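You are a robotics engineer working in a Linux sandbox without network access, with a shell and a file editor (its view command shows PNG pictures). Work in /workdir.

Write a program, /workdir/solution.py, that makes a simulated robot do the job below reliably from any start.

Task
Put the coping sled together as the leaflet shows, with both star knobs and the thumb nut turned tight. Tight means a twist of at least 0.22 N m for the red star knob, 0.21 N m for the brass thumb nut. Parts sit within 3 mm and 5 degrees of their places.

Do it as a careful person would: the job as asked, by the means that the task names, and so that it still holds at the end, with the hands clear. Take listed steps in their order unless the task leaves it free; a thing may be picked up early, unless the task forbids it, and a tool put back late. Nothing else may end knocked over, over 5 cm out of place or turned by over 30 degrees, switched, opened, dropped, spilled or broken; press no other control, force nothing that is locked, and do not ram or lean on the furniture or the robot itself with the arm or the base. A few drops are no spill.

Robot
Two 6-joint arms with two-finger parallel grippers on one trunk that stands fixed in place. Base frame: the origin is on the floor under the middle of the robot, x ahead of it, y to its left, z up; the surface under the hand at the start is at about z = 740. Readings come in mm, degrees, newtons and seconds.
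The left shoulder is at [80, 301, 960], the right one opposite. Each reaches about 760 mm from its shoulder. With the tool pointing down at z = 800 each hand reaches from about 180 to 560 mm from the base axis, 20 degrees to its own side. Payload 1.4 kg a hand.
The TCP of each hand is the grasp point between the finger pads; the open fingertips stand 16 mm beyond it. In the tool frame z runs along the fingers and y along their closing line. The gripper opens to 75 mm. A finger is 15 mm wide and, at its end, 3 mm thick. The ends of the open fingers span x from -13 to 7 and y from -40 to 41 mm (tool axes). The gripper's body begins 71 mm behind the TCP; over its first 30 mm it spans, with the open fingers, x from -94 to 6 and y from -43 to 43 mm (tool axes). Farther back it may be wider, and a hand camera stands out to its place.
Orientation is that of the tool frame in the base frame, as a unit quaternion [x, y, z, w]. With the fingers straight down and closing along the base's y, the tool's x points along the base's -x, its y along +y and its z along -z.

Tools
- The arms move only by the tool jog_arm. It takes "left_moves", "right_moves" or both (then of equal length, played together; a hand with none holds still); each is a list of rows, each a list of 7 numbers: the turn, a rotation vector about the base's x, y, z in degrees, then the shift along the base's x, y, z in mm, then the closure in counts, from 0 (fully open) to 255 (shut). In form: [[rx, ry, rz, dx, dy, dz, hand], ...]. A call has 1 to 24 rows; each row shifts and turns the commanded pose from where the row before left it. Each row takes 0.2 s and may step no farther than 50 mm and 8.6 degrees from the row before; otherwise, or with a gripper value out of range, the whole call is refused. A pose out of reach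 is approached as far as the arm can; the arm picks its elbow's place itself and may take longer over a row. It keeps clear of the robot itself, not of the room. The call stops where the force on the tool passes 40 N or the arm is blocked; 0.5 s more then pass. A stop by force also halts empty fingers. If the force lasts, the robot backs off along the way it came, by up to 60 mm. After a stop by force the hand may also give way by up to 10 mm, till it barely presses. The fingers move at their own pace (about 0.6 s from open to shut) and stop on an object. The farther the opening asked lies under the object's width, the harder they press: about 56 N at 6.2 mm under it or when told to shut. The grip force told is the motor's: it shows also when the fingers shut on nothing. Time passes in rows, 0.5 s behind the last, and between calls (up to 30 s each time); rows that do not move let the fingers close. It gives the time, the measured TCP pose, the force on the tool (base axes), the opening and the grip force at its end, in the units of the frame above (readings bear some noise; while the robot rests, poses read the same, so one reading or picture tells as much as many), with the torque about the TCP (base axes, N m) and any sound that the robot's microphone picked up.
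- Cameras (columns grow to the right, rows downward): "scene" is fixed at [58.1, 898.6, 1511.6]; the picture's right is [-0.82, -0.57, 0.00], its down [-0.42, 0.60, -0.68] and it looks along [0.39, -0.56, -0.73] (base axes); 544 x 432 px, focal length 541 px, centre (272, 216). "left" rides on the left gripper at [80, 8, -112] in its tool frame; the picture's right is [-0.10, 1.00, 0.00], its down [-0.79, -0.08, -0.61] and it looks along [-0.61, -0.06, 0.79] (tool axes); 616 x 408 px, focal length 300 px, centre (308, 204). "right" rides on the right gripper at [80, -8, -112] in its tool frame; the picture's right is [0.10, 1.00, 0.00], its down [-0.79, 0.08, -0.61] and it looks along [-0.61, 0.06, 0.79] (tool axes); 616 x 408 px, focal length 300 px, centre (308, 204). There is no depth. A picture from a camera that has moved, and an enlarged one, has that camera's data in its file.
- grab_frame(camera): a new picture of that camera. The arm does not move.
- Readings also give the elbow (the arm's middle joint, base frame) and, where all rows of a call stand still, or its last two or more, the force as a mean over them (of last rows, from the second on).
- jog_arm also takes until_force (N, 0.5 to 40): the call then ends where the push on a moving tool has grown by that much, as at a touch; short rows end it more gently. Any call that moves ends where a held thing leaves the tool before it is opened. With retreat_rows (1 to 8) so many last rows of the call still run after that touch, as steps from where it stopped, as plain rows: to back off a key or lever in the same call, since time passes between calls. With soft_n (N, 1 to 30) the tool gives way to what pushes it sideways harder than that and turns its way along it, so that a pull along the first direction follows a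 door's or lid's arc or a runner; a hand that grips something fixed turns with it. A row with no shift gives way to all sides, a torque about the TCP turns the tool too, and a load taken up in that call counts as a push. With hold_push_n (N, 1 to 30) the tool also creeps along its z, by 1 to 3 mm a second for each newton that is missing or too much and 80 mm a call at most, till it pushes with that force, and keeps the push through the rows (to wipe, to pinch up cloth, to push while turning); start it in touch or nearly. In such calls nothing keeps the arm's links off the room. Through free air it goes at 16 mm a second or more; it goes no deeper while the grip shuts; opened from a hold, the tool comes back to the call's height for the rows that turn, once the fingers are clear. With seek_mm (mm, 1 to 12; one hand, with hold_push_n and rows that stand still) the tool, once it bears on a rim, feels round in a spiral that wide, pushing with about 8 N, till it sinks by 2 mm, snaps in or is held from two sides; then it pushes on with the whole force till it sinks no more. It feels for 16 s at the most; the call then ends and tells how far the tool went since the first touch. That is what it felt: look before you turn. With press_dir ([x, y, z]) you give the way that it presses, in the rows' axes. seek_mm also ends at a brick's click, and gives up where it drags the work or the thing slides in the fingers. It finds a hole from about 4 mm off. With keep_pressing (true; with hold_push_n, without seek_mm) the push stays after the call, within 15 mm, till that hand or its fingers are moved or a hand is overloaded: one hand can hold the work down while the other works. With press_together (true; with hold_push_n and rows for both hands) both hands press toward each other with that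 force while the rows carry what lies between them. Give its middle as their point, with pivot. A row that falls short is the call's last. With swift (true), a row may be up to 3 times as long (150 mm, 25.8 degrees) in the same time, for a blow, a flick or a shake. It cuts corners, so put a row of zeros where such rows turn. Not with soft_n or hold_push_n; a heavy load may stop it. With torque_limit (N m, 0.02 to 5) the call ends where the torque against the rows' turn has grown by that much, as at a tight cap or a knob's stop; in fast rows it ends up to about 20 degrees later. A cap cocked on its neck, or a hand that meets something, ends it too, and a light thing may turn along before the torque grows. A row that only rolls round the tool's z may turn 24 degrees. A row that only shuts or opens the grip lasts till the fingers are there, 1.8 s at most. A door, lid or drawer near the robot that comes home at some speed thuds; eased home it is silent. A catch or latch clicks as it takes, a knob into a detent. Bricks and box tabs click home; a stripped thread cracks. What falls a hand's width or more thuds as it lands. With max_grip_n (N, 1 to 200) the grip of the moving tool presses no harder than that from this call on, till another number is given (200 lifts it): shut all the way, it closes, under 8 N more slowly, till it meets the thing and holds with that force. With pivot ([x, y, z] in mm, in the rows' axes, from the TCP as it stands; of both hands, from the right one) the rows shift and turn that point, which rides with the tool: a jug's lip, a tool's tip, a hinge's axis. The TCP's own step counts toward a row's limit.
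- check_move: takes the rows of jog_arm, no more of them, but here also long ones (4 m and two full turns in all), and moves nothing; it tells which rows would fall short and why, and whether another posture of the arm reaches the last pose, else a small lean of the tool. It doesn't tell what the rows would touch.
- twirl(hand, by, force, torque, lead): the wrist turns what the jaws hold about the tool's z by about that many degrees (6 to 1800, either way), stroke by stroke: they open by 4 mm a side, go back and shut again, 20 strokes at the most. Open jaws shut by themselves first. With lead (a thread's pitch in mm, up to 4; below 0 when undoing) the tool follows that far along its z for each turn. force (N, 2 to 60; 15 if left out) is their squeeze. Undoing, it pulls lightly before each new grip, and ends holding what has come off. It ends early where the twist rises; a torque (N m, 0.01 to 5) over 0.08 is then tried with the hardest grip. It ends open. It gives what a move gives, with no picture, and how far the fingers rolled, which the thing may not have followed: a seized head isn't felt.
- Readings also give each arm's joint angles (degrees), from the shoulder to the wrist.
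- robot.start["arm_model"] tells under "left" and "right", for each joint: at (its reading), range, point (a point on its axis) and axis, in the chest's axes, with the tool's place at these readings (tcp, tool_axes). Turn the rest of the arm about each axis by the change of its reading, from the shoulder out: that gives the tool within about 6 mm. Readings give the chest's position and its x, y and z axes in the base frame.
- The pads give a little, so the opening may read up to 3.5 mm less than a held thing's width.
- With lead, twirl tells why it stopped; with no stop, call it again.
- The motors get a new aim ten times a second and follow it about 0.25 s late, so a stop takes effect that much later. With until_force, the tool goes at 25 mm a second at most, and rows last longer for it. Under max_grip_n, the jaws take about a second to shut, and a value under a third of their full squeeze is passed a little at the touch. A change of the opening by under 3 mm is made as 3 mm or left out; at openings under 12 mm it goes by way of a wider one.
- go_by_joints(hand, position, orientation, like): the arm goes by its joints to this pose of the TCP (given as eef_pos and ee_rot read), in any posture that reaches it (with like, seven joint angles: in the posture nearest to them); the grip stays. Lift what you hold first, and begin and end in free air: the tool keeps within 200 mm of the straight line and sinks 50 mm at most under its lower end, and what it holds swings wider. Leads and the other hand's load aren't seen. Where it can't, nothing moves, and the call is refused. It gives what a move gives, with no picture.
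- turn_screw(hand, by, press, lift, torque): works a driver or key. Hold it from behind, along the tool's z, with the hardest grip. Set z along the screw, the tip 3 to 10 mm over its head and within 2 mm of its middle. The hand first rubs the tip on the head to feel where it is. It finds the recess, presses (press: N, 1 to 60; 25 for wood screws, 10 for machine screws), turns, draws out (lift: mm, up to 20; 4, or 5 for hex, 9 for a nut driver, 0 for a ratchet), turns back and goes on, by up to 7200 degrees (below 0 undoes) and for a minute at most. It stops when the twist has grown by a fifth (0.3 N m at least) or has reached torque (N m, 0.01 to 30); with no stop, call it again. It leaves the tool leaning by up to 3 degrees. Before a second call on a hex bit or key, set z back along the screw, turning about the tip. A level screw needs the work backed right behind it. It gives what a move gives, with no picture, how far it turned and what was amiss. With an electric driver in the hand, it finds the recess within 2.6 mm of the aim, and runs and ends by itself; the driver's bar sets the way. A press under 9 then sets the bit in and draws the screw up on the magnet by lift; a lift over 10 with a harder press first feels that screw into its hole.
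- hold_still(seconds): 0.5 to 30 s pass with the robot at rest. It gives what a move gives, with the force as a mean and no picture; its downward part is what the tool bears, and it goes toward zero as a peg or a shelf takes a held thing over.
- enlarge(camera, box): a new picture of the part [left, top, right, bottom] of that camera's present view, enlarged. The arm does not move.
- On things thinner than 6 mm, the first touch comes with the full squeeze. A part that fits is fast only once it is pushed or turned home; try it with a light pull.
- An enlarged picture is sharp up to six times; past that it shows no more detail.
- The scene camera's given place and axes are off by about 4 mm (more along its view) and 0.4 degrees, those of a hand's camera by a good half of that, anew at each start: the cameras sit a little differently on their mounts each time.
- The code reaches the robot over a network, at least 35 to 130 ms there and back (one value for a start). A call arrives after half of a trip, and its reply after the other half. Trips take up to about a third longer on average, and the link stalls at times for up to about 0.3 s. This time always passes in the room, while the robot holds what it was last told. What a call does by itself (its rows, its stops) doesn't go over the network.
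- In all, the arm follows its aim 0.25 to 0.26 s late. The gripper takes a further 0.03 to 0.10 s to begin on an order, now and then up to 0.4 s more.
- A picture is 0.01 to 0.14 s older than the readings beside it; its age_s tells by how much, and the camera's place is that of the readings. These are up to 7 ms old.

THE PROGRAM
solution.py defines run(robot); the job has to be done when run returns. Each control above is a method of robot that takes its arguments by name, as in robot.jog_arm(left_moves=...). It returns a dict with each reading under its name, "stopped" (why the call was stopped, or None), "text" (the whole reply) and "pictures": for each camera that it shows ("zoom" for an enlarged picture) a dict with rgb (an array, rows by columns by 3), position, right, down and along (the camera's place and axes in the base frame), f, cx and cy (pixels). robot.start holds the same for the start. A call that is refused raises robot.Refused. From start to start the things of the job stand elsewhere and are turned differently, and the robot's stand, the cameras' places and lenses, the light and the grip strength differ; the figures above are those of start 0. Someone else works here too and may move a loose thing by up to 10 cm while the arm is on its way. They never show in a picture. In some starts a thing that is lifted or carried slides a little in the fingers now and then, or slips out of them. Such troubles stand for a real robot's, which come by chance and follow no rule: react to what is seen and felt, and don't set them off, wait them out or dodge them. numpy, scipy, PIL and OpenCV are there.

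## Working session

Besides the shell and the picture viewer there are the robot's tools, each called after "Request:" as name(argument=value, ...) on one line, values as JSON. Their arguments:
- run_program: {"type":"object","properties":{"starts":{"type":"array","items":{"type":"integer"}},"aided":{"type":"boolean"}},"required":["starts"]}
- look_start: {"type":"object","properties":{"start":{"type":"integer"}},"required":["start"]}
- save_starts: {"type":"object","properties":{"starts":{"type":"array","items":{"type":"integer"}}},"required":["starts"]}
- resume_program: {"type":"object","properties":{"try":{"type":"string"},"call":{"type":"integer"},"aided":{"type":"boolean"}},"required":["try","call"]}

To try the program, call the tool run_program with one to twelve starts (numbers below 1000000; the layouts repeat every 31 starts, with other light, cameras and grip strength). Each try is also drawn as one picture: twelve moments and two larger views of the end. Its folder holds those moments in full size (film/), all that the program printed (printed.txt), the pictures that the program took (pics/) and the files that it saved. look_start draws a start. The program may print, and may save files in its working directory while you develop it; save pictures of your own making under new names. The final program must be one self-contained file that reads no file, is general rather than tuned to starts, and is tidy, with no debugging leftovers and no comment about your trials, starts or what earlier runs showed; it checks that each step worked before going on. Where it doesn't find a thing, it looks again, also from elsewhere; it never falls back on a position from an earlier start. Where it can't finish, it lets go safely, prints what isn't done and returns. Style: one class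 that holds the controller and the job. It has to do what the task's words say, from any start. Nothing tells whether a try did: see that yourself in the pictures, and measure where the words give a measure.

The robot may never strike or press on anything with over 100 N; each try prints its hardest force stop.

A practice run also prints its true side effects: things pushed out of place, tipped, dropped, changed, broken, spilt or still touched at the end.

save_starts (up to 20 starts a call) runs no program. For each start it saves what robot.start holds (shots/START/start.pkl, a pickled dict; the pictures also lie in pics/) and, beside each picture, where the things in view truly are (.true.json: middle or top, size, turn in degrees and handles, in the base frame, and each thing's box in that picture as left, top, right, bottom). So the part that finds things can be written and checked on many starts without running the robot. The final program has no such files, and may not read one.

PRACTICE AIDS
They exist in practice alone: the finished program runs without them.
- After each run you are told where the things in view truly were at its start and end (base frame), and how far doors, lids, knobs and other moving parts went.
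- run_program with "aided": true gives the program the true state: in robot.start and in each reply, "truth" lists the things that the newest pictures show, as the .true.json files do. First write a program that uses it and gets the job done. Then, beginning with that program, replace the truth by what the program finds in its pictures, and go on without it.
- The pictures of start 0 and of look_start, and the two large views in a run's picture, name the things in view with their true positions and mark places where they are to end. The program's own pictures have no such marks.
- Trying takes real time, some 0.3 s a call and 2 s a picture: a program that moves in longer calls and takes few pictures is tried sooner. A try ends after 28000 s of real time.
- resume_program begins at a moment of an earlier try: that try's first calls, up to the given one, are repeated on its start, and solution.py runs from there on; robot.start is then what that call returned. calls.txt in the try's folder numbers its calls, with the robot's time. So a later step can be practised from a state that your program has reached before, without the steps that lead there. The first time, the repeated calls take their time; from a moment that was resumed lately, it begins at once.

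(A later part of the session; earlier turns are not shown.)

```bash
cd /workdir; cat src/r_handle.py
```

```text
    # ------------------------------------------------------------ taking and leaving parts

    def move(self, arm, pose, pace=0.4, **options):
        """Takes the tool straight to a pose nearby."""
        here = self.tool(arm)
        path = [inverse(self.root(arm), between(here, pose, share))
                for share in np.linspace(0, 1, int(norm(gap(here, pose)[3:]) / 10) + 2)[1:]]
        return all(q is not None for q in path) and self.drive(arm, path, pace, **options)

    def levers(self, arm, point):
        """The tool's turn and the shift of a point that rides with it, for one degree of each joint."""
        rates = jacobian(self.root(arm), self.angles(arm))
        rates[3:] += np.cross(np.radians(rates[:3].T), point - self.tool(arm)[:3, 3]).T
        return rates

    def nudge(self, arm, rates, step):
        """Makes a small step, given in units of its tolerance, with the joints whose stick and slip harm it least."""
        best = (np.inf, None)
        for chosen in product((0, 1), repeat=6):
            used = rates * chosen
            change = np.linalg.solve(used.T @ used + np.eye(6) * 0.02, used.T @ step)
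            change *= np.abs(change) > 0.08
            cost = norm(rates @ change - step) ** 2 + norm(rates * 0.13 * (change != 0)) ** 2 + 99 * (not change.any())
            best = min(best, (cost, change), key=lambda choice: choice[0])
        return self.drive(arm, [self.angles(arm) + best[1]], hold=2)

    def close_up(self, arm, kind, in_camera, margin=8.0):
        return self.look(arm, apply(in_camera, kind.skin), margin)

    def notice(self, view):
        """Brings the places of the loose parts up to date with a view; gives the parts that it shows."""
        loose = [part for part in self.parts if part.pose is not None and not part.mounted]
        pairs = [(apart(part.pose, s.pose), part, s) for s in self.sightings(view) for part in loose if part.kind is s.kind]
        shown, used = [], []
        for moved_by, part, s in sorted(pairs, key=lambda pair: pair[0]):
            if moved_by < (135 if s.sure > 0.4 else 25) and part not in shown and s not in used:
                if distance(self.obstacles([part], fixed=False), moved(part.kind.shape.solids, s.pose)) > -2:
                    shown.append(part)
                    used.append(s)
                    part.pose = s.pose if s.sure > 0.3 else part.pose
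        return shown

    def measure_loose(self, arm, part, doubt):
        """Fits a part that lies within some mm of where it is thought to be; tells whether it is there."""
        kind = part.kind
        view = self.close_up(arm, kind, inv(self.tool(arm) @ arm.mount) @ part.pose, 6 + doubt)
        camera = self.camera(view)
        ray = part.pose[:3, 3] - camera[:3, 3]
        resting = shift(ray * (TABLE + part.level - part.pose[2, 3]) / ray[2]) @ part.pose
        spread = np.diag([0.5, 0.5, doubt * 100 / kind.radius, doubt, doubt, 2]) ** 2
        found = fit_lying(kind, view, inv(camera) @ resting, spread, self.blockers(view, [part]), doubt + 1)
        if found.share > 0.6:
            part.pose, part.spread = levelled(camera @ found.pose), found.spread
        return found.share > 0.6

    def measure_held(self, arm, closely=False):
        """Fits the part between the fingers, which may have slid; tells whether it is still there."""
        part, kind = arm.held, arm.held.kind
        if abs(arm.width + 1.5 - kind.width) > 4:
            return False
        to_part = np.kron(np.eye(2), (arm.mount @ part.in_camera)[:3, :3].T)
        spread = to_part @ np.diag([1, 3, 1.5, 2.5, 1.5, 2.5]) ** 2 @ to_part.T
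        spread[2, 2] += 6 ** 2 * (kind is KNOB)
        views = [self.close_up(arm, kind, part.in_camera, 7)]
        found = fit_part(kind, views[0], part.in_camera, spread, views[0].fingers, 5)
        if found.share < 0.5:
            return False
        change = to_vector(inv(part.in_camera) @ found.pose)
        if closely and kind.period > 100:
            thirds = np.array_split(kind.skin[np.argsort(kind.skin[:, 0])], 3)
            views = [self.look(arm, apply(found.pose, third), 2) for third in thirds]
        if norm(change[[3, 5]]) < 2.5 and norm(change[:2]) < 2:
            spread = part.spread + spread * 0.01
        found = fit(kind.shape, kind.rim, views, part.in_camera, spread, views[0].fingers, 1.5, found.pose)
        part.in_camera, part.spread = found.pose, found.spread
        return True

    def held_pose(self, arm):
        return self.tool(arm) @ arm.mount @ arm.held.in_camera

    def tool_for(self, arm, pose):
        """The tool's pose that puts the held part at a pose."""
        return pose @ inv(arm.mount @ arm.held.in_camera)

    def take(self, way):
        """Picks a part up; False if it is not where it was, or does not come between the fingers."""
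        arm, part, kind, planned = self.arms[way.hand], way.part, way.part.kind, way.part.pose
        swing, opening = swung(kind, way.heading, way.skew), opening_for(kind, way.skew)
        grasp = swing @ shift(0, 0, max(0.7 - tips_at(kind, way.tilt) - part.level, 0)) @ grasp_on(kind, way.heading, way.tilt)
        arm.closure, way.tool = closure_for(opening + 4), planned @ grasp
        if not self.travel(arm, self.solve(arm, hover_over(kind, way.tool))):
            return False
        shown = self.notice(self.look(arm))
        if part in shown and apart(part.pose, planned) > 20:
            return False
        if not self.measure_loose(arm, part, 3 if part in shown else 8):
            self.search(part)
            return False
        part.pose = nearest_twin(kind, part.pose, planned)
        if self.effort(arm, part.pose @ grasp, self.tool(arm), opening, self.around(part)) == np.inf:
            return False
        self.move(arm, shift(0, 0, 10) @ part.pose @ grasp, hold=2)
        self.measure_loose(arm, part, 2)
        part.pose = nearest_twin(kind, part.pose, planned)
        self.move(arm, part.pose @ grasp, hold=2)
        self.fingers(arm, 0)
        arm.held, part.in_camera = part, inv(self.tool(arm) @ arm.mount) @ part.pose @ swing
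        part.spread = part.spread + np.diag([1, 0.3, 2, 1, 1.5, 0.5]) ** 2 * (9 if way.skew else 1)
        if not self.measure_held(arm):
            self.let_go(arm)
            return False
        part.pose = None
        self.rise(arm, HOVER)
        return self.measure_held(arm, closely=True)

    def around(self, part):
        points = self.obstacles([part])
        return points[points[:, 2] > part.pose[2, 3] + 1]

    def let_go(self, arm, rise=HOVER):
        part = arm.held
        part.pose, part.level, arm.held = levelled(self.held_pose(arm)), 0.0, None
        self.fingers(arm, part.kind.width + 14)
        self.rise(arm, rise)

    def set_down(self, arm, pose):
        """Leaves the held part on the table."""
        if not self.travel(arm, self.solve(arm, shift(0, 0, 35) @ self.tool_for(arm, pose))):
            return False
        self.measure_held(arm)
        self.move(arm, shift(0, 0, 6) @ self.tool_for(arm, pose))
        self.move(arm, shift(0, 0, -3) @ self.tool_for(arm, pose), 0.15, free=False)
        part = arm.held
        self.let_go(arm)
        return self.measure_loose(arm, part, 4) or self.search(part)

    def put_by(self, arm, way):
        """Leaves the held part at any free spot, or else where it is."""
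        key = way.hand, way.tilt, way.heading * (way.part.kind.period == 360)
        for _ in range(3):
            spot = self.relay(way.part, self.held_pose(arm), {key: (0, way.heading, 0)})
            if spot.cost < np.inf and (self.set_down(arm, spot.target) or not arm.held):
                return
            self.failed += [self.tool_for(arm, spot.target)] if spot.cost < np.inf else []
        self.move(arm, shift(0, 0, TABLE - self.held_pose(arm)[2, 3]) @ self.tool(arm), 0.15, free=False, until_force=12)
        self.let_go(arm)

    # ------------------------------------------------------------ putting parts on the studs and pins

    def misfit(self, arm, goal):
        """Looks at the base; gives the held part's pose and the step to a goal given in the base's frame."""
        to_camera = inv(self.tool(arm) @ arm.mount) @ self.base_pose()
        tips = np.array([*STUDS.values(), *[(*p, PIN_TOP) for p in PINS]])
        tips = tips[norm(tips[:, :2] - goal[:2, 3], axis=1) < max(arm.held.kind.radius, 30)]
        views = [self.look(arm), self.look(arm, apply(to_camera, tips), 20)]
        base = self.measure_base(views)
        if base is None:
            return None, None
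        here = self.held_pose(arm)
        step = gap(here, nearest_twin(arm.held.kind, base @ goal, here, seated=True))
        return here, step

    def aim(self, arm, goal):
        """Puts the held part where the shoulder alone takes it down to a goal; gives the shoulder's turn for that."""
        span = arm.held.kind.span
        tolerance = np.array([1.2, 1.2, 20 / max(span, 3), 0.4, 0.4, 2.5])
        for tries in range(12):
            here, step = self.misfit(arm, goal)
            if here is None:
                return None
            rates = self.levers(arm, here[:3, 3])
            arc = rates[:, 1] / rates[5, 1]
            rest = step - arc * step[5]
            miss = norm(rest[3:5]) + span * np.radians(abs(rest[2]))
            if miss < 0.6 + 0.07 * tries and norm(rest[:2]) < 2.5 and -12 < step[5] < -2:
                return step[5] / rates[5, 1]
            rates[:5] -= np.outer(arc[:5], rates[5])
            self.nudge(arm, rates / tolerance[:, None], np.r_[rest[:5], step[5] + 7] / tolerance)
        return None

    def height_over(self, arm, seat):
        return (inv(self.base_pose() @ seat) @ self.held_pose(arm))[2, 3]

    def wiggle(self, arm, size=1.0):
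        """Rocks the wrist while the hand presses down, which frees a part that has caught."""
        rest, swings = arm.command, np.diag([0, 0, 0, 4, 3, 4])[3:] * size
        self.play(arm, [rest + sign * swing for swing in swings for sign in (1, 1, -1, -1)] + [rest], hold=2)
        arm.way[3:] = 0

    def sink(self, arm, seat, height):
        """Moves the held part to a height over its seat, or presses toward it; gives the height that it has then."""
        pose = nearest_twin(arm.held.kind, self.base_pose() @ seat @ shift(0, 0, height), self.held_pose(arm), True)
        self.move(arm, self.tool_for(arm, pose), 0.25, free=False)
        return self.height_over(arm, seat)

    def lower(self, arm, seat):
        """Takes the held part down its studs and pins; tells whether it gets to its seat."""
        floor, height, stalls = max(-arm.held.kind.tips, 0), self.height_over(arm, seat), 0
        while stalls < 6:
            goal = max(height - 13, floor - 4)
            height = self.sink(arm, seat, goal)
            if goal < floor and height < floor + 4.5:
                return True
            if height > goal + 7:
                self.sink(arm, seat, height + 4)
                self.sink(arm, seat, height - 4 - stalls)
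                self.wiggle(arm, 1 + stalls / 4)
                height, stalls = self.height_over(arm, seat), stalls + 1
        return False

    def enter(self, arm, seat, tries):
        """Sets the held part on the tips of its studs or pins; tells whether they have found its holes."""
        part, entry = arm.held, shift(0, 0, entries(seat)[0]) @ seat
        angle = self.aim(arm, shift(0, 0, -0.7) @ entry)
        if angle is None:
            return False
        self.drive(arm, [self.angles(arm) + (0, angle + 0.3, 0, 0, 0, 0)], 0.15, hold=0, free=False)
        self.move(arm, shift(0, 0, -7 - self.height_over(arm, entry)) @ self.tool(arm), 0.15, free=False)
        depths = []
        for size in (0.7, 1.2, None):
            here, step = self.misfit(arm, entry)
            if here is None or norm(step[3:5]) > (5 if step[5] > 2.5 else 3.5):
                break
            if step[5] > 2.5:
                return True
            depths.append(step[5])
            if size:
                self.wiggle(arm, size)
        # A part that rests on a flat tip is at the tip's height, which tells how far from the camera it is.
        if depths and (depths[0] < -0.5 or tries >= 2):
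            ray = self.held_pose(arm)[:3, 3] - (self.tool(arm) @ arm.mount)[:3, 3]
            part.in_camera[:3, 3] *= 1 + np.clip(0.6 * depths[0] / ray[2], -0.02, 0.02)
        return False

    def thread_on(self, arm, seat):
        """Puts the held part over its studs and pins and takes it down to its seat, or to the start of its thread."""
        entry = shift(0, 0, entries(seat)[0]) @ seat
        for _ in range(2):
            start = self.tool_for(arm, self.base_pose() @ shift(0, 0, 22) @ entry)
            if not self.travel(arm, self.solve(arm, start)) or not self.measure_held(arm):
                return False
            here, step = self.misfit(arm, entry)
            if here is not None and norm(step[3:5]) < 20 or here is None and not self.search_base():
                break
        if here is None:
            return False
        self.move(arm, self.tool_for(arm, self.base_pose() @ shift(0, 0, 7) @ entry), hold=2)
        for tries in range(5):
            if self.enter(arm, seat, tries):
                if self.sink(arm, seat, 4) < 12 if arm.held.kind in THREADED else self.lower(arm, seat):
                    return True
            for _ in range(8):
                if self.height_over(arm, entry) < 3:
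                    self.sink(arm, seat, min(self.height_over(arm, seat) + 20, entries(seat)[0] + 8))
            if not self.measure_held(arm):
                break
        return False

    def inspect(self, arm, part, seat, heights=(0.0,), doubt=2.0):
        """Looks for a part on its stud at about one of some heights over its seat; gives its step from the seat, or None."""
        kind, part.pose = part.kind, self.base_pose() @ seat @ shift(0, 0, heights[0])
        points = np.vstack([kind.skin + (0, 0, height) for height in heights])
        views = [self.look(arm), self.look(arm, apply(inv(self.tool(arm) @ arm.mount) @ self.base_pose() @ seat, points), 12)]
        base = self.measure_base(views)
        seated = inv(self.camera(views[1])) @ (self.base_pose() if base is None else base) @ seat
        spread = np.diag([0.7, 0.7, 0.7 if kind.span else 30, 0.7, 0.7, doubt]) ** 2
        blockers = self.blockers(views[1], [part])
        fits = [fit_part(kind, views[1], seated @ shift(0, 0, height) @ turn("z", yaw), spread, blockers, 2 + doubt)
                for height in heights for yaw in ((0, 24, -24) if kind is KNOB else (0,))]
        found = max(fits, key=lambda found: found.share)
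        miss = to_vector(inv(seated) @ found.pose)
        return miss if found.share > 0.5 and norm(miss[3:5]) < 2.5 and lean_of(inv(seated) @ found.pose) < 4 else None

    def review(self, part, seat):
        """Looks at a part's stud from other sides; gives the part's step from its seat, or None if it is not there."""
        part.pose = None
        for view in self.views_of(apply(self.base_pose() @ seat, (0, 0, 0)), 230):
            if self.measure_base([view], anywhere=True) is not None or self.search_base():
                arm = next(arm for arm in self.arms.values() if not arm.parked)
                miss = self.inspect(arm, part, seat, np.arange(0, entries(seat)[0], 6), 3)
                if miss is not None:
                    return miss
        return None

    def check_seat(self, part, seat):
        """Tells whether a part that was left on the base sits on its seat, and notes just how."""
        miss = self.inspect(next(arm for arm in self.arms.values() if not arm.parked), part, seat)
        if miss is None or abs(miss[5]) >= 3:
            miss = self.review(part, seat)
        part.mounted = miss is not None and abs(miss[5]) < 3
        if part.mounted:
            part.seat = seat @ shift(*miss[3:5].clip(-0.7, 0.7)) @ turn("z", miss[2])
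        elif miss is not None:
            part.pose = self.base_pose() @ seat @ from_vector(miss)
            part.level = part.pose[2, 3] - TABLE
        else:
            self.search(part)
        return part.mounted
```

```bash
cd /workdir; sed -n 55,76p runs/041_start9/calls.txt | cut -c1-260; cat src/m_motion.py; cat dev/rp.py
```

```text
55 81.8 s jog_arm
56 81.9 s enlarge
57 89.2 s jog_arm
58 92.5 s jog_arm
59 92.5 s grab_frame
60 94.2 s enlarge
61 100.4 s jog_arm
62 105.8 s jog_arm
63 111.1 s jog_arm
64 116.5 s jog_arm
65 121.9 s jog_arm
66 127.3 s jog_arm
67 132.6 s jog_arm
68 133.8 s jog_arm
69 133.9 s enlarge
70 135.5 s jog_arm
71 136.7 s jog_arm
72 136.8 s enlarge
73 137.8 s jog_arm
74 139.3 s jog_arm
75 149.9 s jog_arm
76 151.2 s jog_arm


class SledBuilder:
    """The controller of both arms and the job that they do."""

    def __init__(self, robot):
        self.robot = robot
        self.arms = {}
        for i, (hand, side) in enumerate(SIDE.items()):
            lens = read_picture(robot.start["pictures"][hand])
            mount = inv(tool_reading(robot.start, hand)) @ lens.pose
            self.arms[hand] = Record(
                name=hand, root=shift(60, side * 300, 960), lens=lens, told_mount=mount, mount=mount,
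                wood=wood_colour([lens]), closure=0, held=None, parked=False, way=np.zeros(6), friction=np.c_[np.zeros(6), FRICTION],
                doubt=np.tile(np.eye(2) * 0.09, (6, 1, 1)), errors=3 + len(ERROR_MEAN) * i + np.arange(len(ERROR_MEAN)))
        self.parts = [Record(kind=kind, pose=None, level=0.0, spread=None, in_camera=None, mounted=False, seat=None)
                      for kind, _ in STEPS]
        self.base, self.table, self.fixtures = False, None, {"trunk": (on_table(0, 0), TRUNK_SKIN)}
        self.failed = []
        self.read(robot.start)
        self.state = np.r_[np.zeros(3), ERROR_MEAN, ERROR_MEAN]
        self.covariance = np.diag(np.r_[60, 60, 10, ERROR_SPREAD, ERROR_SPREAD] ** 2)
        for arm in self.arms.values():
            self.trust_start(arm)

    # ------------------------------------------------------------ readings and their errors

    def read(self, reply):
        for hand, arm in self.arms.items():
            j, s = reply[hand + "_joint angles"], SIDE[hand]
            arm.q = refine(arm.root, [-s * j[0], j[1], j[3], j[4], s * (j[5] - 90), s * j[6]], tool_reading(reply, hand))
            arm.width = reply[hand + "_width"]
            arm.force = np.array(reply[hand + "_contact_force"])
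        return reply

    def correction(self, arm, q, way, state=None):
        """What the links' true angles have beyond the motors' readings: offset, play and sag."""
        errors = (self.state if state is None else state)[arm.errors]
        load = weight_on_joints(q)
        return errors[:6] - errors[6:12] * way + np.array([0, errors[12] * load[0], 0, errors[13] * load[1], 0, 0])

    def root(self, arm, state=None):
        errors = (self.state if state is None else state)[arm.errors]
        return arm.root @ from_vector(np.r_[errors[14:16], 0, errors[16:]])

    def true_pose(self, arm, q, way, state=None):
        return forward(self.root(arm, state), q + self.correction(arm, q, way, state))

    def angles(self, arm):
        return arm.q + self.correction(arm, arm.q, arm.way)

    def tool(self, arm):
        return self.true_pose(arm, arm.q, arm.way)

    def rates(self, arm, function):
        """How a function of the state changes with the base's pose and with an arm's errors."""
        here = function(self.state)
        rates = np.zeros((len(here), len(self.state)))
        for i in (0, 1, 2, *arm.errors):
            rates[:, i] = (function(self.state + 0.01 * np.eye(len(self.state))[i]) - here) / 0.01
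        return rates

    def update(self, rates, surprise, spread, left):
        """Corrects the state by a measurement that had that spread beforehand and has that much left."""
        gain = self.covariance @ rates.T @ inv(spread)
        self.state = self.state + gain @ surprise
        self.covariance = self.covariance - gain @ (spread - left) @ gain.T

    def trust_start(self, arm):
        """In its start posture an arm's grasp point is close to where it is read."""
        def miss(state):
            return gap(forward(arm.root, arm.q), self.true_pose(arm, arm.q, arm.way, state))[3:]

        rates = self.rates(arm, miss)
        self.update(rates, -miss(self.state), rates @ self.covariance @ rates.T + np.eye(3) * 2 ** 2, 0)

    def solve(self, arm, pose):
        """True joint angles for a tool pose, or None where the motors cannot get there."""
        angles = inverse(self.root(arm), pose)
        return angles if angles is not None and self.room_in_joints(arm, angles) > 0 else None

    def room_in_joints(self, arm, angles):
        q = angles - self.state[arm.errors[:6]]
        return np.minimum(q - JOINT_LOW, JOINT_HIGH - q).min()

    # ------------------------------------------------------------ motion

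    def take_over(self, arm):
        """Makes the robot's commanded pose a known one: the pose that is read."""
        pose, q, s = forward(arm.root, arm.q), arm.q, SIDE[arm.name]
        arm.command = q.copy()
        with suppress(self.robot.Refused):
            self.read(self.robot.go_by_joints(
                hand=arm.name, position=pose[:3, 3].tolist(),
                orientation=Rotation.from_matrix(pose[:3, :3]).as_quat().tolist(),
                like=[float(a) for a in (-s * q[0], q[1], 0, q[2], q[3], 90 + s * q[4], s * q[5])]))

    def play(self, arm, commands, hold=0, **options):
        """Sends joint commands as rows; tells whether they all ran."""
        rows, scale = [], 3 if options.get("swift") else 1
        for command in commands:
            start = arm.command
            step = gap(forward(arm.root, start), forward(arm.root, command))
            count = int(max(norm(step[:3]) / 8.2, norm(step[3:]) / 47) / scale) + 1
            poses = [forward(arm.root, q) for q in np.linspace(start, command, count + 1)]
            rows += [[*map(float, gap(a, b)), arm.closure] for a, b in zip(poses, poses[1:])]
            arm.command = command
        rows += [[0.0] * 6 + [arm.closure]] * hold
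        for i in range(0, len(rows), 24):
            reply = self.read(self.robot.jog_arm(**{arm.name + "_moves": rows[i:i + 24]}, **options))
            dropped = arm.held and arm.width < arm.held.kind.width / 2
            if dropped or reply["stopped"] or "out of reach" in reply["text"]:
                self.take_over(arm)
                if dropped:
                    raise InterruptedError(f"the {arm.held.kind.name} has slipped out")
                return False
        return True

    def drive(self, arm, path, pace=1.0, hold=1, free=True, **options):
        """Follows true joint angles. Each motor is led by as much as its friction takes; idle ones are left slack."""
        before, here, way = arm.q, self.angles(arm), np.zeros(6)
        commands, command, travel = [], arm.q + arm.friction[:, 0], np.zeros(6)
        for angles in timed(arm.root, [here, *path], pace):
            moving = np.abs(angles - here) > 0.04
            travel = np.where(moving & (np.sign(angles - here) != way), 0, travel) + np.abs(angles - here) * moving
            way, here = np.where(moving, np.sign(angles - here), way), np.where(moving, angles, here)
            led = here - self.correction(arm, here, way) + self.trail(arm, here, way)
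            command = np.where(moving, led, command).clip(JOINT_LOW - LEAD_ROOM, JOINT_HIGH + LEAD_ROOM)
            commands.append(command)
        done = self.play(arm, commands, hold, **options)
        change = arm.q - before
        arm.way = np.where(travel > 1, way, (arm.way + change / ERROR_MEAN[6:12]).clip(-1, 1))
        self.age_calibration(arm, np.abs(change))
        if done and free:
            self.learn_friction(arm, np.abs(change), way)
        return done

    @staticmethod
    def trail(arm, q, way):
        """How far the joints stay behind their commands when they slide that way."""
        return arm.friction[:, 0] + arm.friction[:, 1] * friction_scale(q) * way

    def learn_friction(self, arm, change, way):
        """Updates each joint's bias and friction from how far it rests behind its command."""
        for j in np.flatnonzero(way):
            doubt = arm.doubt[j] + np.eye(2) * (0.05 ** 2 + min(change[j] * 0.008, 0.15) ** 2)
            h = np.array([1, way[j] * friction_scale(arm.q)[j]])
            gain = doubt @ h / (h @ doubt @ h + (0.17 if change[j] > 0.08 else 0.05) ** 2)
            arm.friction[j] += gain * np.clip(arm.command[j] - arm.q[j] - h @ arm.friction[j], -0.7, 0.7)
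            arm.friction[j] = arm.friction[j].clip((-1.5, 0.15), (1.5, 3.0))
            arm.doubt[j] = doubt - np.outer(gain, h @ doubt)

    def age_calibration(self, arm, moved):
        offsets = arm.errors[:6]
        self.covariance[offsets, offsets] += np.minimum(0.02 + 0.003 * moved, 0.08) ** 2

    def fingers(self, arm, opening, force=200):
        """Opens to that many mm, or shuts with at most that force."""
        arm.closure = closure_for(opening)
        self.play(arm, [], hold=1 if opening else 2, max_grip_n=force)
from vv import *
def logs(run):
    f=open(f'/workdir/runs/{run}/views.pkl','rb');L=[]
    while 1:
        try: L.append(pickle.load(f))
        except EOFError: break
    P=[p for p in sorted(glob.glob(f'/workdir/runs/{run}/pics/*.png'),key=lambda p:int(p.split('/')[-1].split('_')[0])) if '/000_' not in p]
    C=[int(l.split()[0]) for l in open(f'/workdir/runs/{run}/calls.txt') if l.split()[-1] in('grab_frame','enlarge')]
    F=dict(zip(C[::-1],P[::-1]))
    for e in L: e['file']=F.get(e['n'])
    return {e['n']:e for e in L}
def replay(run,n,L=None):
    e=(L or logs(run))[n];s=int(run.split('start')[1].split('_')[0])
    S=SledBuilder(Record(start=pickle.load(open('/workdir/shots/0/start.pkl','rb'))));a=S.arms[e['h']]
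    S.state,S.covariance,S.base,S.table=e['state'],e['cov'].astype(float),e['base'],e['table'];a.mount,a.wood,a.q,a.way,a.width=e['mount'],e['wood'],e['q'],e['way'],e['width']
    S.fixtures={k:(p,{'leaflet':LEAFLET_SKIN,'board':BOARD_SKIN,'trunk':TRUNK_SKIN}[k]) for k,p in e['fix'].items()}
    for p,d in zip(S.parts,e['parts']):
        p.__dict__.update(d)
        if d['held']: a.held=p
    raw=np.array(Image.open(e['file']).convert('RGB'),np.float32)
    v=Record(raw=raw,size=np.array(raw.shape[1::-1]),arm=a,q=e['q'],way=e['way'],opening=e['width'],**e['pic'])
    return S,S.develop(v)
```

```bash
cd /workdir; cat src/o_plan.py src/q_grasp.py src/t_arrange.py src/u_job.py
```

```text
    # ------------------------------------------------------------ room to move

    def furniture(self):
        return np.vstack([apply(pose, points) for pose, points in self.fixtures.values()])

    def obstacles(self, but=(), fixed=True):
        """Points on everything that stands on the table, or on the parts alone."""
        clouds = [apply(self.base_pose(), BASE_SKIN)] * (self.base and fixed) + [self.furniture()] * fixed
        clouds += [apply(self.place_of(part), part.kind.skin) for part in self.parts
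                   if part.pose is not None and part not in but]
        return np.vstack(clouds + [np.zeros((0, 3))])

    def clearance(self, arm, angles, opening, points, load=()):
        """How far the arm, and a load given as solids in the tool's frame, stay from some points."""
        frames = joint_frames(self.root(arm), angles)
        local = apply(inv(frames[-1]), points)
        room = distance(local[(np.abs(local - (0, 0, -70)) < 190).all(1)], [*hand_solids(opening), *WRIST, *load])
        tall = points[points[:, 2] > TABLE + 60]
        for a, b in ((frames[2][:3, 3], frames[3][:3, 3]), (frames[3][:3, 3], frames[4][:3, 3])):
            share = np.clip((tall - a) @ (b - a) / ((b - a) @ (b - a)), 0, 1)
            room = min(room, norm(tall - a - np.outer(share, b - a), axis=1).min(initial=200) - 55)
        lowest = min(apply(frames[-1], body.points)[:, 2].min() for body in HOUSING + WRIST)
        return min(room, lowest - TABLE)

    def load_of(self, arm):
        return moved(arm.held.kind.shape.solids, arm.mount @ arm.held.in_camera) if arm.held else []

    def upright(self, arm, angles, rise):
        """Joint angles along a straight rise of the tool; None where the arm cannot follow it."""
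        pose = forward(self.root(arm), angles)
        path = [inverse(self.root(arm), shift(0, 0, dz) @ pose) for dz in np.linspace(0, rise, int(abs(rise) / 12) + 2)]
        return None if any(q is None or self.room_in_joints(arm, q) < -2 for q in path) else path

    def route(self, arm, goal):
        """The lowest way to some joint angles, up, across and down, that keeps clear of everything."""
        here, points, load = self.angles(arm), self.obstacles(), self.load_of(arm)
        heights = [forward(self.root(arm), q)[2, 3] for q in (here, goal)]
        best = (-np.inf, None)
        for level in (0, *np.arange(TABLE + 70, TABLE + 271, 25)):
            up, down = (self.upright(arm, q, max(level - z, 0)) for q, z in zip((here, goal), heights))
            if up is None or down is None or 0 < level < min(heights):
                continue
            across = np.linspace(up[-1], down[-1], int(np.abs(down[-1] - up[-1]).max() / 2.5) + 2)
            room = ROOM
            for q in across:
                lowest = min(apply(forward(self.root(arm), q), body.points)[:, 2].min() for body in FINGERS[1] + load)
                room = min(room, lowest - TABLE, self.clearance(arm, q, arm.width, points, load))
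                if room <= best[0]:
                    break
            if room > best[0]:
                best = room, up[1:] * int(level > heights[0]) + down[::-1][:len(down) if level > heights[1] else 1]
            if room >= ROOM:
                break
        return best[1] if best[0] > 4 else None

    def travel(self, arm, goal):
        """Goes to some joint angles, if there are any, once the other arm is out of the way."""
        if goal is None:
            return False
        for other in self.arms.values():
            if other is not arm and not other.parked:
                self.park(other)
        arm.parked = False
        return self.follow(arm, goal)

    def follow(self, arm, goal):
        for _ in range(3):
            path = self.route(arm, goal)
            if path is not None and self.drive(arm, path):
                return True
            self.rise(arm, 30)
        return False

    def rise(self, arm, height, pace=0.5):
        path = self.upright(arm, self.angles(arm), height)
        return path is not None and self.drive(arm, path[1:], pace, free=False)

    def park(self, arm):
        side = SIDE[arm.name]
        arm.parked = self.follow(arm, inverse(self.root(arm), tool_pose([250, side * 480, 980], side * 40)))

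    # ------------------------------------------------------------ choosing grasps

    def effort(self, arm, pose, start, opening, points, bound=np.inf):
        """How awkward it is to come straight to a tool pose from a start; infinite if that is over a bound."""
        path, joints, room = [], np.inf, np.inf
        for step in np.linspace(0, start[:3, 3] - pose[:3, 3], 4):
            path.append(self.solve(arm, shift(step) @ pose))
            joints = min(joints, 0 if path[-1] is None else self.room_in_joints(arm, path[-1]))
            if joints < 3 or 25 / joints > bound:
                return np.inf
        for angles in path:
            room = min(room, self.clearance(arm, angles, opening, points))
            if room < 2 or 25 / joints + 15 / room > bound:
                return np.inf
        return 25 / joints + 15 / room + sum(5 for failed in self.failed if norm(gap(failed, pose) / FAILED_NEAR) < 1)

    def options(self, kind, pose, points, rise=None, skews=(0,)):
        """For each arm and each way to hold a part at a pose: the least cost, and the heading and skew that have it.

        With a rise the pose is a seat, to which the part comes straight down from that height.
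        """
        points = points[(points[:, 2] > pose[2, 3] + 1) & (norm(points[:, :2] - pose[:2, 3], axis=1) < 420)]
        with_own = np.vstack([points, apply(pose, kind.skin)])
        step = 180 if kind.period > 100 else 36 if kind is KNOB and not rise else 15
        tilts = TILTS if rise else {**TILTS, **STRETCHES}
        best = {}
        for (arm, span), tilt in product(zip(self.arms.values(), self.spans(pose[:3, 3])), tilts):
            if span > 790 or tips_at(kind, tilt) > max(kind.height - 5.5, kind.tips):
                continue
            for skew, heading in product(skews, np.arange(0, 360, step) + 90 * (kind is KNOB)):
                key = arm.name, tilt, heading * (kind.period == 360)
                cost = tilts[tilt] + (strain(span) if rise else 2 * (skew != 0) + abs(skew) / 10)
                bound, tool = best.get(key, (32,))[0], pose @ swung(kind, heading, skew) @ grasp_on(kind, heading, tilt)
                start = shift(0, 0, rise) @ tool if rise else hover_over(kind, tool)
                if cost < bound and (not skew or distance(points, moved(kind.shape.solids, pose @ swung(kind, heading, skew))) > 0):
                    cost += self.effort(arm, tool, start, opening_for(kind, skew), with_own if skew else points, bound - cost)
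                    if cost < bound:
                        best[key] = cost, heading, skew
        return best

    def pick_options(self, part, points):
        skews = (0, 15, -15, 30, -30, 42, -42) if part.kind.period > 100 else (0, 12, -12) if part.kind is KNOB else (0,)
        return self.options(part.kind, part.pose, points, skews=skews)

    def seat_options(self, kind, seat, points, base):
        return self.options(kind, base @ seat, points, entries(seat)[0] + 25)

    def spots(self, kind, points, wish):
        """Free places on the table for a part, in the order of a function of the place."""
        cells, near, found = GRID[::4, ::4].reshape(-1, 3), cKDTree(points[:, :2]), []
        for cell in cells[np.argsort(wish(cells))[:900]]:
            if all(norm(cell - pose[:3, 3]) > 45 for pose in found):
                for yaw in range(0, kind.period, 45) if kind.period > 100 else [0]:
                    outline = apply(on_table(*cell[:2], yaw), kind.skin[::5])
                    if self.inside_table(outline) > 20 and near.query(outline[:, :2])[0].min() > 24:
                        found.append(on_table(*cell[:2], yaw))
                        yield found[-1]

    def spans(self, points):
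        """How far some points are from the left and from the right shoulder."""
        return np.array([norm(points[..., :2] - arm.root[:2, 3], axis=-1) for arm in self.arms.values()])

    def relay(self, part, place, starts, ends=None, avoid=(), without=()):
        """The cheapest carry from a place to a spot on the table, clear of some points, counting the next carry too."""
        points = self.obstacles([part, *without])
        hands = [list(SIDE).index(min(options, key=options.get)[0]) for options in (starts, ends) if options]
        taken = np.vstack([points, apply(self.base_pose(), footprint(145, 95)), *avoid])
        best = cheapest([])

        def wish(cells):
            return np.abs(self.spans(cells)[hands] - 400).max(0) + 0.15 * norm(cells - place[:3, 3], axis=1)

        for count, spot in enumerate(self.spots(part.kind, taken, wish) if starts and ends != {} else ()):
            if count >= (12 if best.cost < 20 else 40):
                break
            there = self.options(part.kind, spot, points)
            way = link(starts, there, part, spot)
            way.cost += RELAY_COST + link(there, there if ends is None else ends, part, spot).cost
            best = cheapest([best, way])
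        return best

    def plan(self, part, seat, without=()):
        """The next carry that brings a part to its seat: straight there, or to a spot where it is taken anew."""
        points = self.obstacles([part, *without])
        starts, ends = self.pick_options(part, points), self.seat_options(part.kind, seat, points, self.base_pose())
        best = link(starts, ends, part, self.base_pose() @ seat)
        best.seated = True
        if best.cost > RELAY_COST + 5:
            best = cheapest([best, self.relay(part, part.pose, starts, ends, without=without)])
        return best

    def plan_aside(self, part, avoid=()):
        """The carry that takes a part out of the way."""
        return self.relay(part, part.pose, self.pick_options(part, self.obstacles([part])), avoid=avoid)

    def loose(self, kinds=KINDS):
        return [part for part in self.parts if part.pose is not None and not part.mounted and part.kind in kinds]

    def choose(self, kind, seat):
        """The best carry toward filling a seat; it may be one that clears a neighbour away first."""
        best = cheapest(self.plan(part, seat) for part in self.loose([kind]))
        for part in self.loose([kind]):
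            places = part.pose, self.base_pose() @ seat
            others = sorted((other for other in self.loose() if other is not part),
                            key=lambda other: min(apart(other.pose, place) for place in places))
            for count in range(1, min(len(others), 5) + 1):
                if best.cost < 12 + 4 * count:
                    break
                cost = self.plan(part, seat, others[:count]).cost
                if cost + 8 * count < best.cost:
                    way = self.plan_aside(others[count - 1], [apply(place, footprint(110, 110)) for place in places])
                    way.cost = cost + way.cost * count
                    best = cheapest([best, way])
                    break
        return best if best.cost < np.inf else None

    # ------------------------------------------------------------ bringing the base within reach

    def base_cost(self, base):
        """How awkward the seats of the long parts are with the base at a pose."""
        points, cost = np.vstack([self.furniture(), apply(base, BASE_SKIN)]), 0.0
        for kind, seat in STEPS:
            cost += least(self.seat_options(kind, seat, points, base)) if kind.span else 0
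            points = np.vstack([points, apply(base @ seat, kind.skin)])
        return cost

    def plan_slide(self):
        """The best place for the base, the lane that leads there and the parts that lie in that lane."""
        here, furniture, slides = self.base_pose(), self.furniture(), []
        prices = {part: 5 + least(self.pick_options(part, self.obstacles([part]))) for part in self.loose()}
        corners = footprint(125, 75)[[0, 14, -15, -1]]
        for dx, dy, yaw in product(range(-180, 41, 20), range(-140, 141, 20), (0, 12, -12, 24, -24)):
            goal, length = shift(dx, dy) @ here @ turn("z", yaw), np.hypot(dx, dy)
            if length and (abs(yaw) > length / 3 or self.inside_table(apply(goal, corners)) < 15):
                continue
            lane = solid([apply(pose, corner) + (0, 0, z) for pose in (here, goal) for corner in corners for z in (-30, 60)])
            if not length and yaw or length and distance(furniture, [lane]) < 18:
                continue
            parts = [part for part in prices if length and distance(apply(part.pose, part.kind.skin), [lane]) < 14]
            cost = (4 * (length > 0) + length / 50 + abs(yaw) / 8 + sum(prices[part] for part in parts)
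                    + 3 * strain(self.spans(apply(goal, list(STUDS.values()))).min(0)).sum())
            slides.append(Record(cost=cost, goal=goal, length=length, parts=parts))
        best = cheapest([])
        for slide in sorted(slides, key=lambda slide: slide.cost):
            if slide.cost + 5 < best.cost:
                slide.cost += self.base_cost(slide.goal)
                best = cheapest([best, slide])
        return best

    def slide_base(self, goal):
        """Draws the bare base to a pose by its middle stud."""
        stud, poses, ways = shift(*STUDS["B"][:2]), (self.base_pose(), goal), []
        others = np.vstack([self.furniture(), self.obstacles(fixed=False)])
        skin = BASE_SKIN[(BASE_SKIN[:, 2] > 13) & (norm(BASE_SKIN[:, :2] - stud[:2, 3], axis=1) > 6)]
        for arm, tilt, heading in product(self.arms.values(), TILTS, range(0, 360, 15)):
            grasp = stud @ grasp_on(STUD, heading, tilt)
            ways.append(Record(arm=arm, grasp=grasp, cost=TILTS[tilt] + sum(
                self.effort(arm, pose @ grasp, shift(0, 0, HOVER) @ pose @ grasp, 30, np.vstack([others, apply(pose, skin)]), 12)
                for pose in poses)))
        way = cheapest(ways)
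        if way.cost == np.inf:
            return False
        arm = way.arm
        arm.closure = closure_for(34)
        if not self.travel(arm, self.solve(arm, shift(0, 0, HOVER) @ poses[0] @ way.grasp)):
            return False
        for height in (15, 0):
            if self.measure_base([self.look(arm)]) is None or apart(self.base_pose(), poses[0]) > 25:
                self.rise(arm, HOVER)
                return self.search_base()
            self.move(arm, shift(0, 0, height) @ self.base_pose() @ way.grasp, hold=2)
        self.fingers(arm, 0)
        if abs(arm.width + 1.5 - STUD.width) < 4:
            hold, lead = inv(self.base_pose()) @ self.tool(arm), np.zeros(3)
            for _ in range(4):
                self.move(arm, shift(lead) @ goal @ hold, 0.3, free=False)
                lag = gap(self.tool(arm), goal @ hold)[3:] * (1, 1, 0)
                lead = (lead + lag).clip(-35, 35)
                if norm(lag) < 8:
                    break
            self.take_over(arm)
            pose = self.tool(arm) @ inv(hold)
            self.state[:3] = *pose[:2, 3], yaw_of(pose)
        self.fingers(arm, 40)
        self.rise(arm, HOVER + 10)
        self.doubt_base(10, 8)
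        return self.search_base()

    def arrange(self):
        """Brings the base within easy reach, and parts out from where the sled would hem them in."""
        for _ in range(10):
            slide = self.plan_slide()
            if not slide.length:
                break
            lane = [apply(between(self.base_pose(), slide.goal, share), footprint(145, 95)) for share in (0.5, 1)]
            way = cheapest(self.plan_aside(part, lane) for part in slide.parts)
            if way.cost < np.inf:
                self.carry(way)
            elif slide.parts or not self.slide_base(slide.goal):
                break
        for part in self.loose(KINDS[1:]):
            later, now = (least(self.pick_options(part, np.vstack([self.furniture(), apply(self.base_pose(), skin)])))
                          for skin in (SLED_SKIN, BASE_SKIN))
            if later > now + 6 and (way := self.plan_aside(part)).cost < np.inf:
                self.carry(way)

    # ------------------------------------------------------------ the job

    def look_round(self, stations):
        """Finds the base, the table and the parts; tells whether the base and every part were seen."""
        views = self.survey(stations)
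        if self.base:
            for view in views:
                self.fit_base([view])
        else:
            for arm in self.arms.values():
                arm.wood = wood_colour([arm.lens] + [view for view in views if view.arm is arm])
            views = [self.develop(view) for view in views]
            self.base = self.find_base(views)
            if not self.base:
                return False
            self.map_table(views)
        self.find_parts(views)
        self.find_board()
        return all(part.pose is not None for part in self.parts)

    def carry(self, way, seat=None):
        """Takes a part to a spot on the table or onto its seat; the hand is empty afterwards, however it went."""
        arm, part, done = self.arms[way.hand], way.part, False
        try:
            if self.take(way):
                way.tool = way.target @ grasp_on(part.kind, way.heading, way.tilt)
                done = self.thread_on(arm, seat) if way.seated else self.set_down(arm, way.target)
            if not done:
                self.failed.append(way.tool)
            if done and way.seated:
                self.let_go(arm, 30 if part.kind in THREADED else entries(seat)[0] + 20)
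            elif arm.held:
                self.put_by(arm, way)
        except InterruptedError:
            self.let_go(arm)
            done = way.seated and apart(part.pose, self.base_pose() @ seat) < 10
            if not done:
                part.pose[2, 3] = TABLE
                self.search(part)
        return done

    def mount(self, kind, seat):
        """One step of the leaflet; tells whether it is done."""
        surveys = 0
        for _ in range(16):
            way = self.choose(kind, seat)
            if way is None:
                if surveys == 2:
                    break
                self.look_round(STATIONS + MORE_STATIONS)
                surveys += 1
                continue
            part, place = way.part, nearest_twin(kind, seat, inv(self.base_pose()) @ way.target, seated=True)
            if self.carry(way, place) and way.seated:
                tight = kind not in THREADED or self.screw_down(part, place)
                if self.check_seat(part, place):
                    return tight or self.screw_down(part, place)
                if kind in THREADED and part.level:
                    return self.screw_down(part, place) and self.check_seat(part, place)
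        return False

    def build(self):
        for arm in self.arms.values():
            self.take_over(arm)
        if not self.look_round(STATIONS):
            self.look_round(STATIONS + MORE_STATIONS)
        if not self.base:
            return
        self.arrange()
        for kind, seat in STEPS:
            if not self.mount(kind, seat):
                print("Not done:", kind.name)
                return
        for arm in self.arms.values():
            self.park(arm)
```

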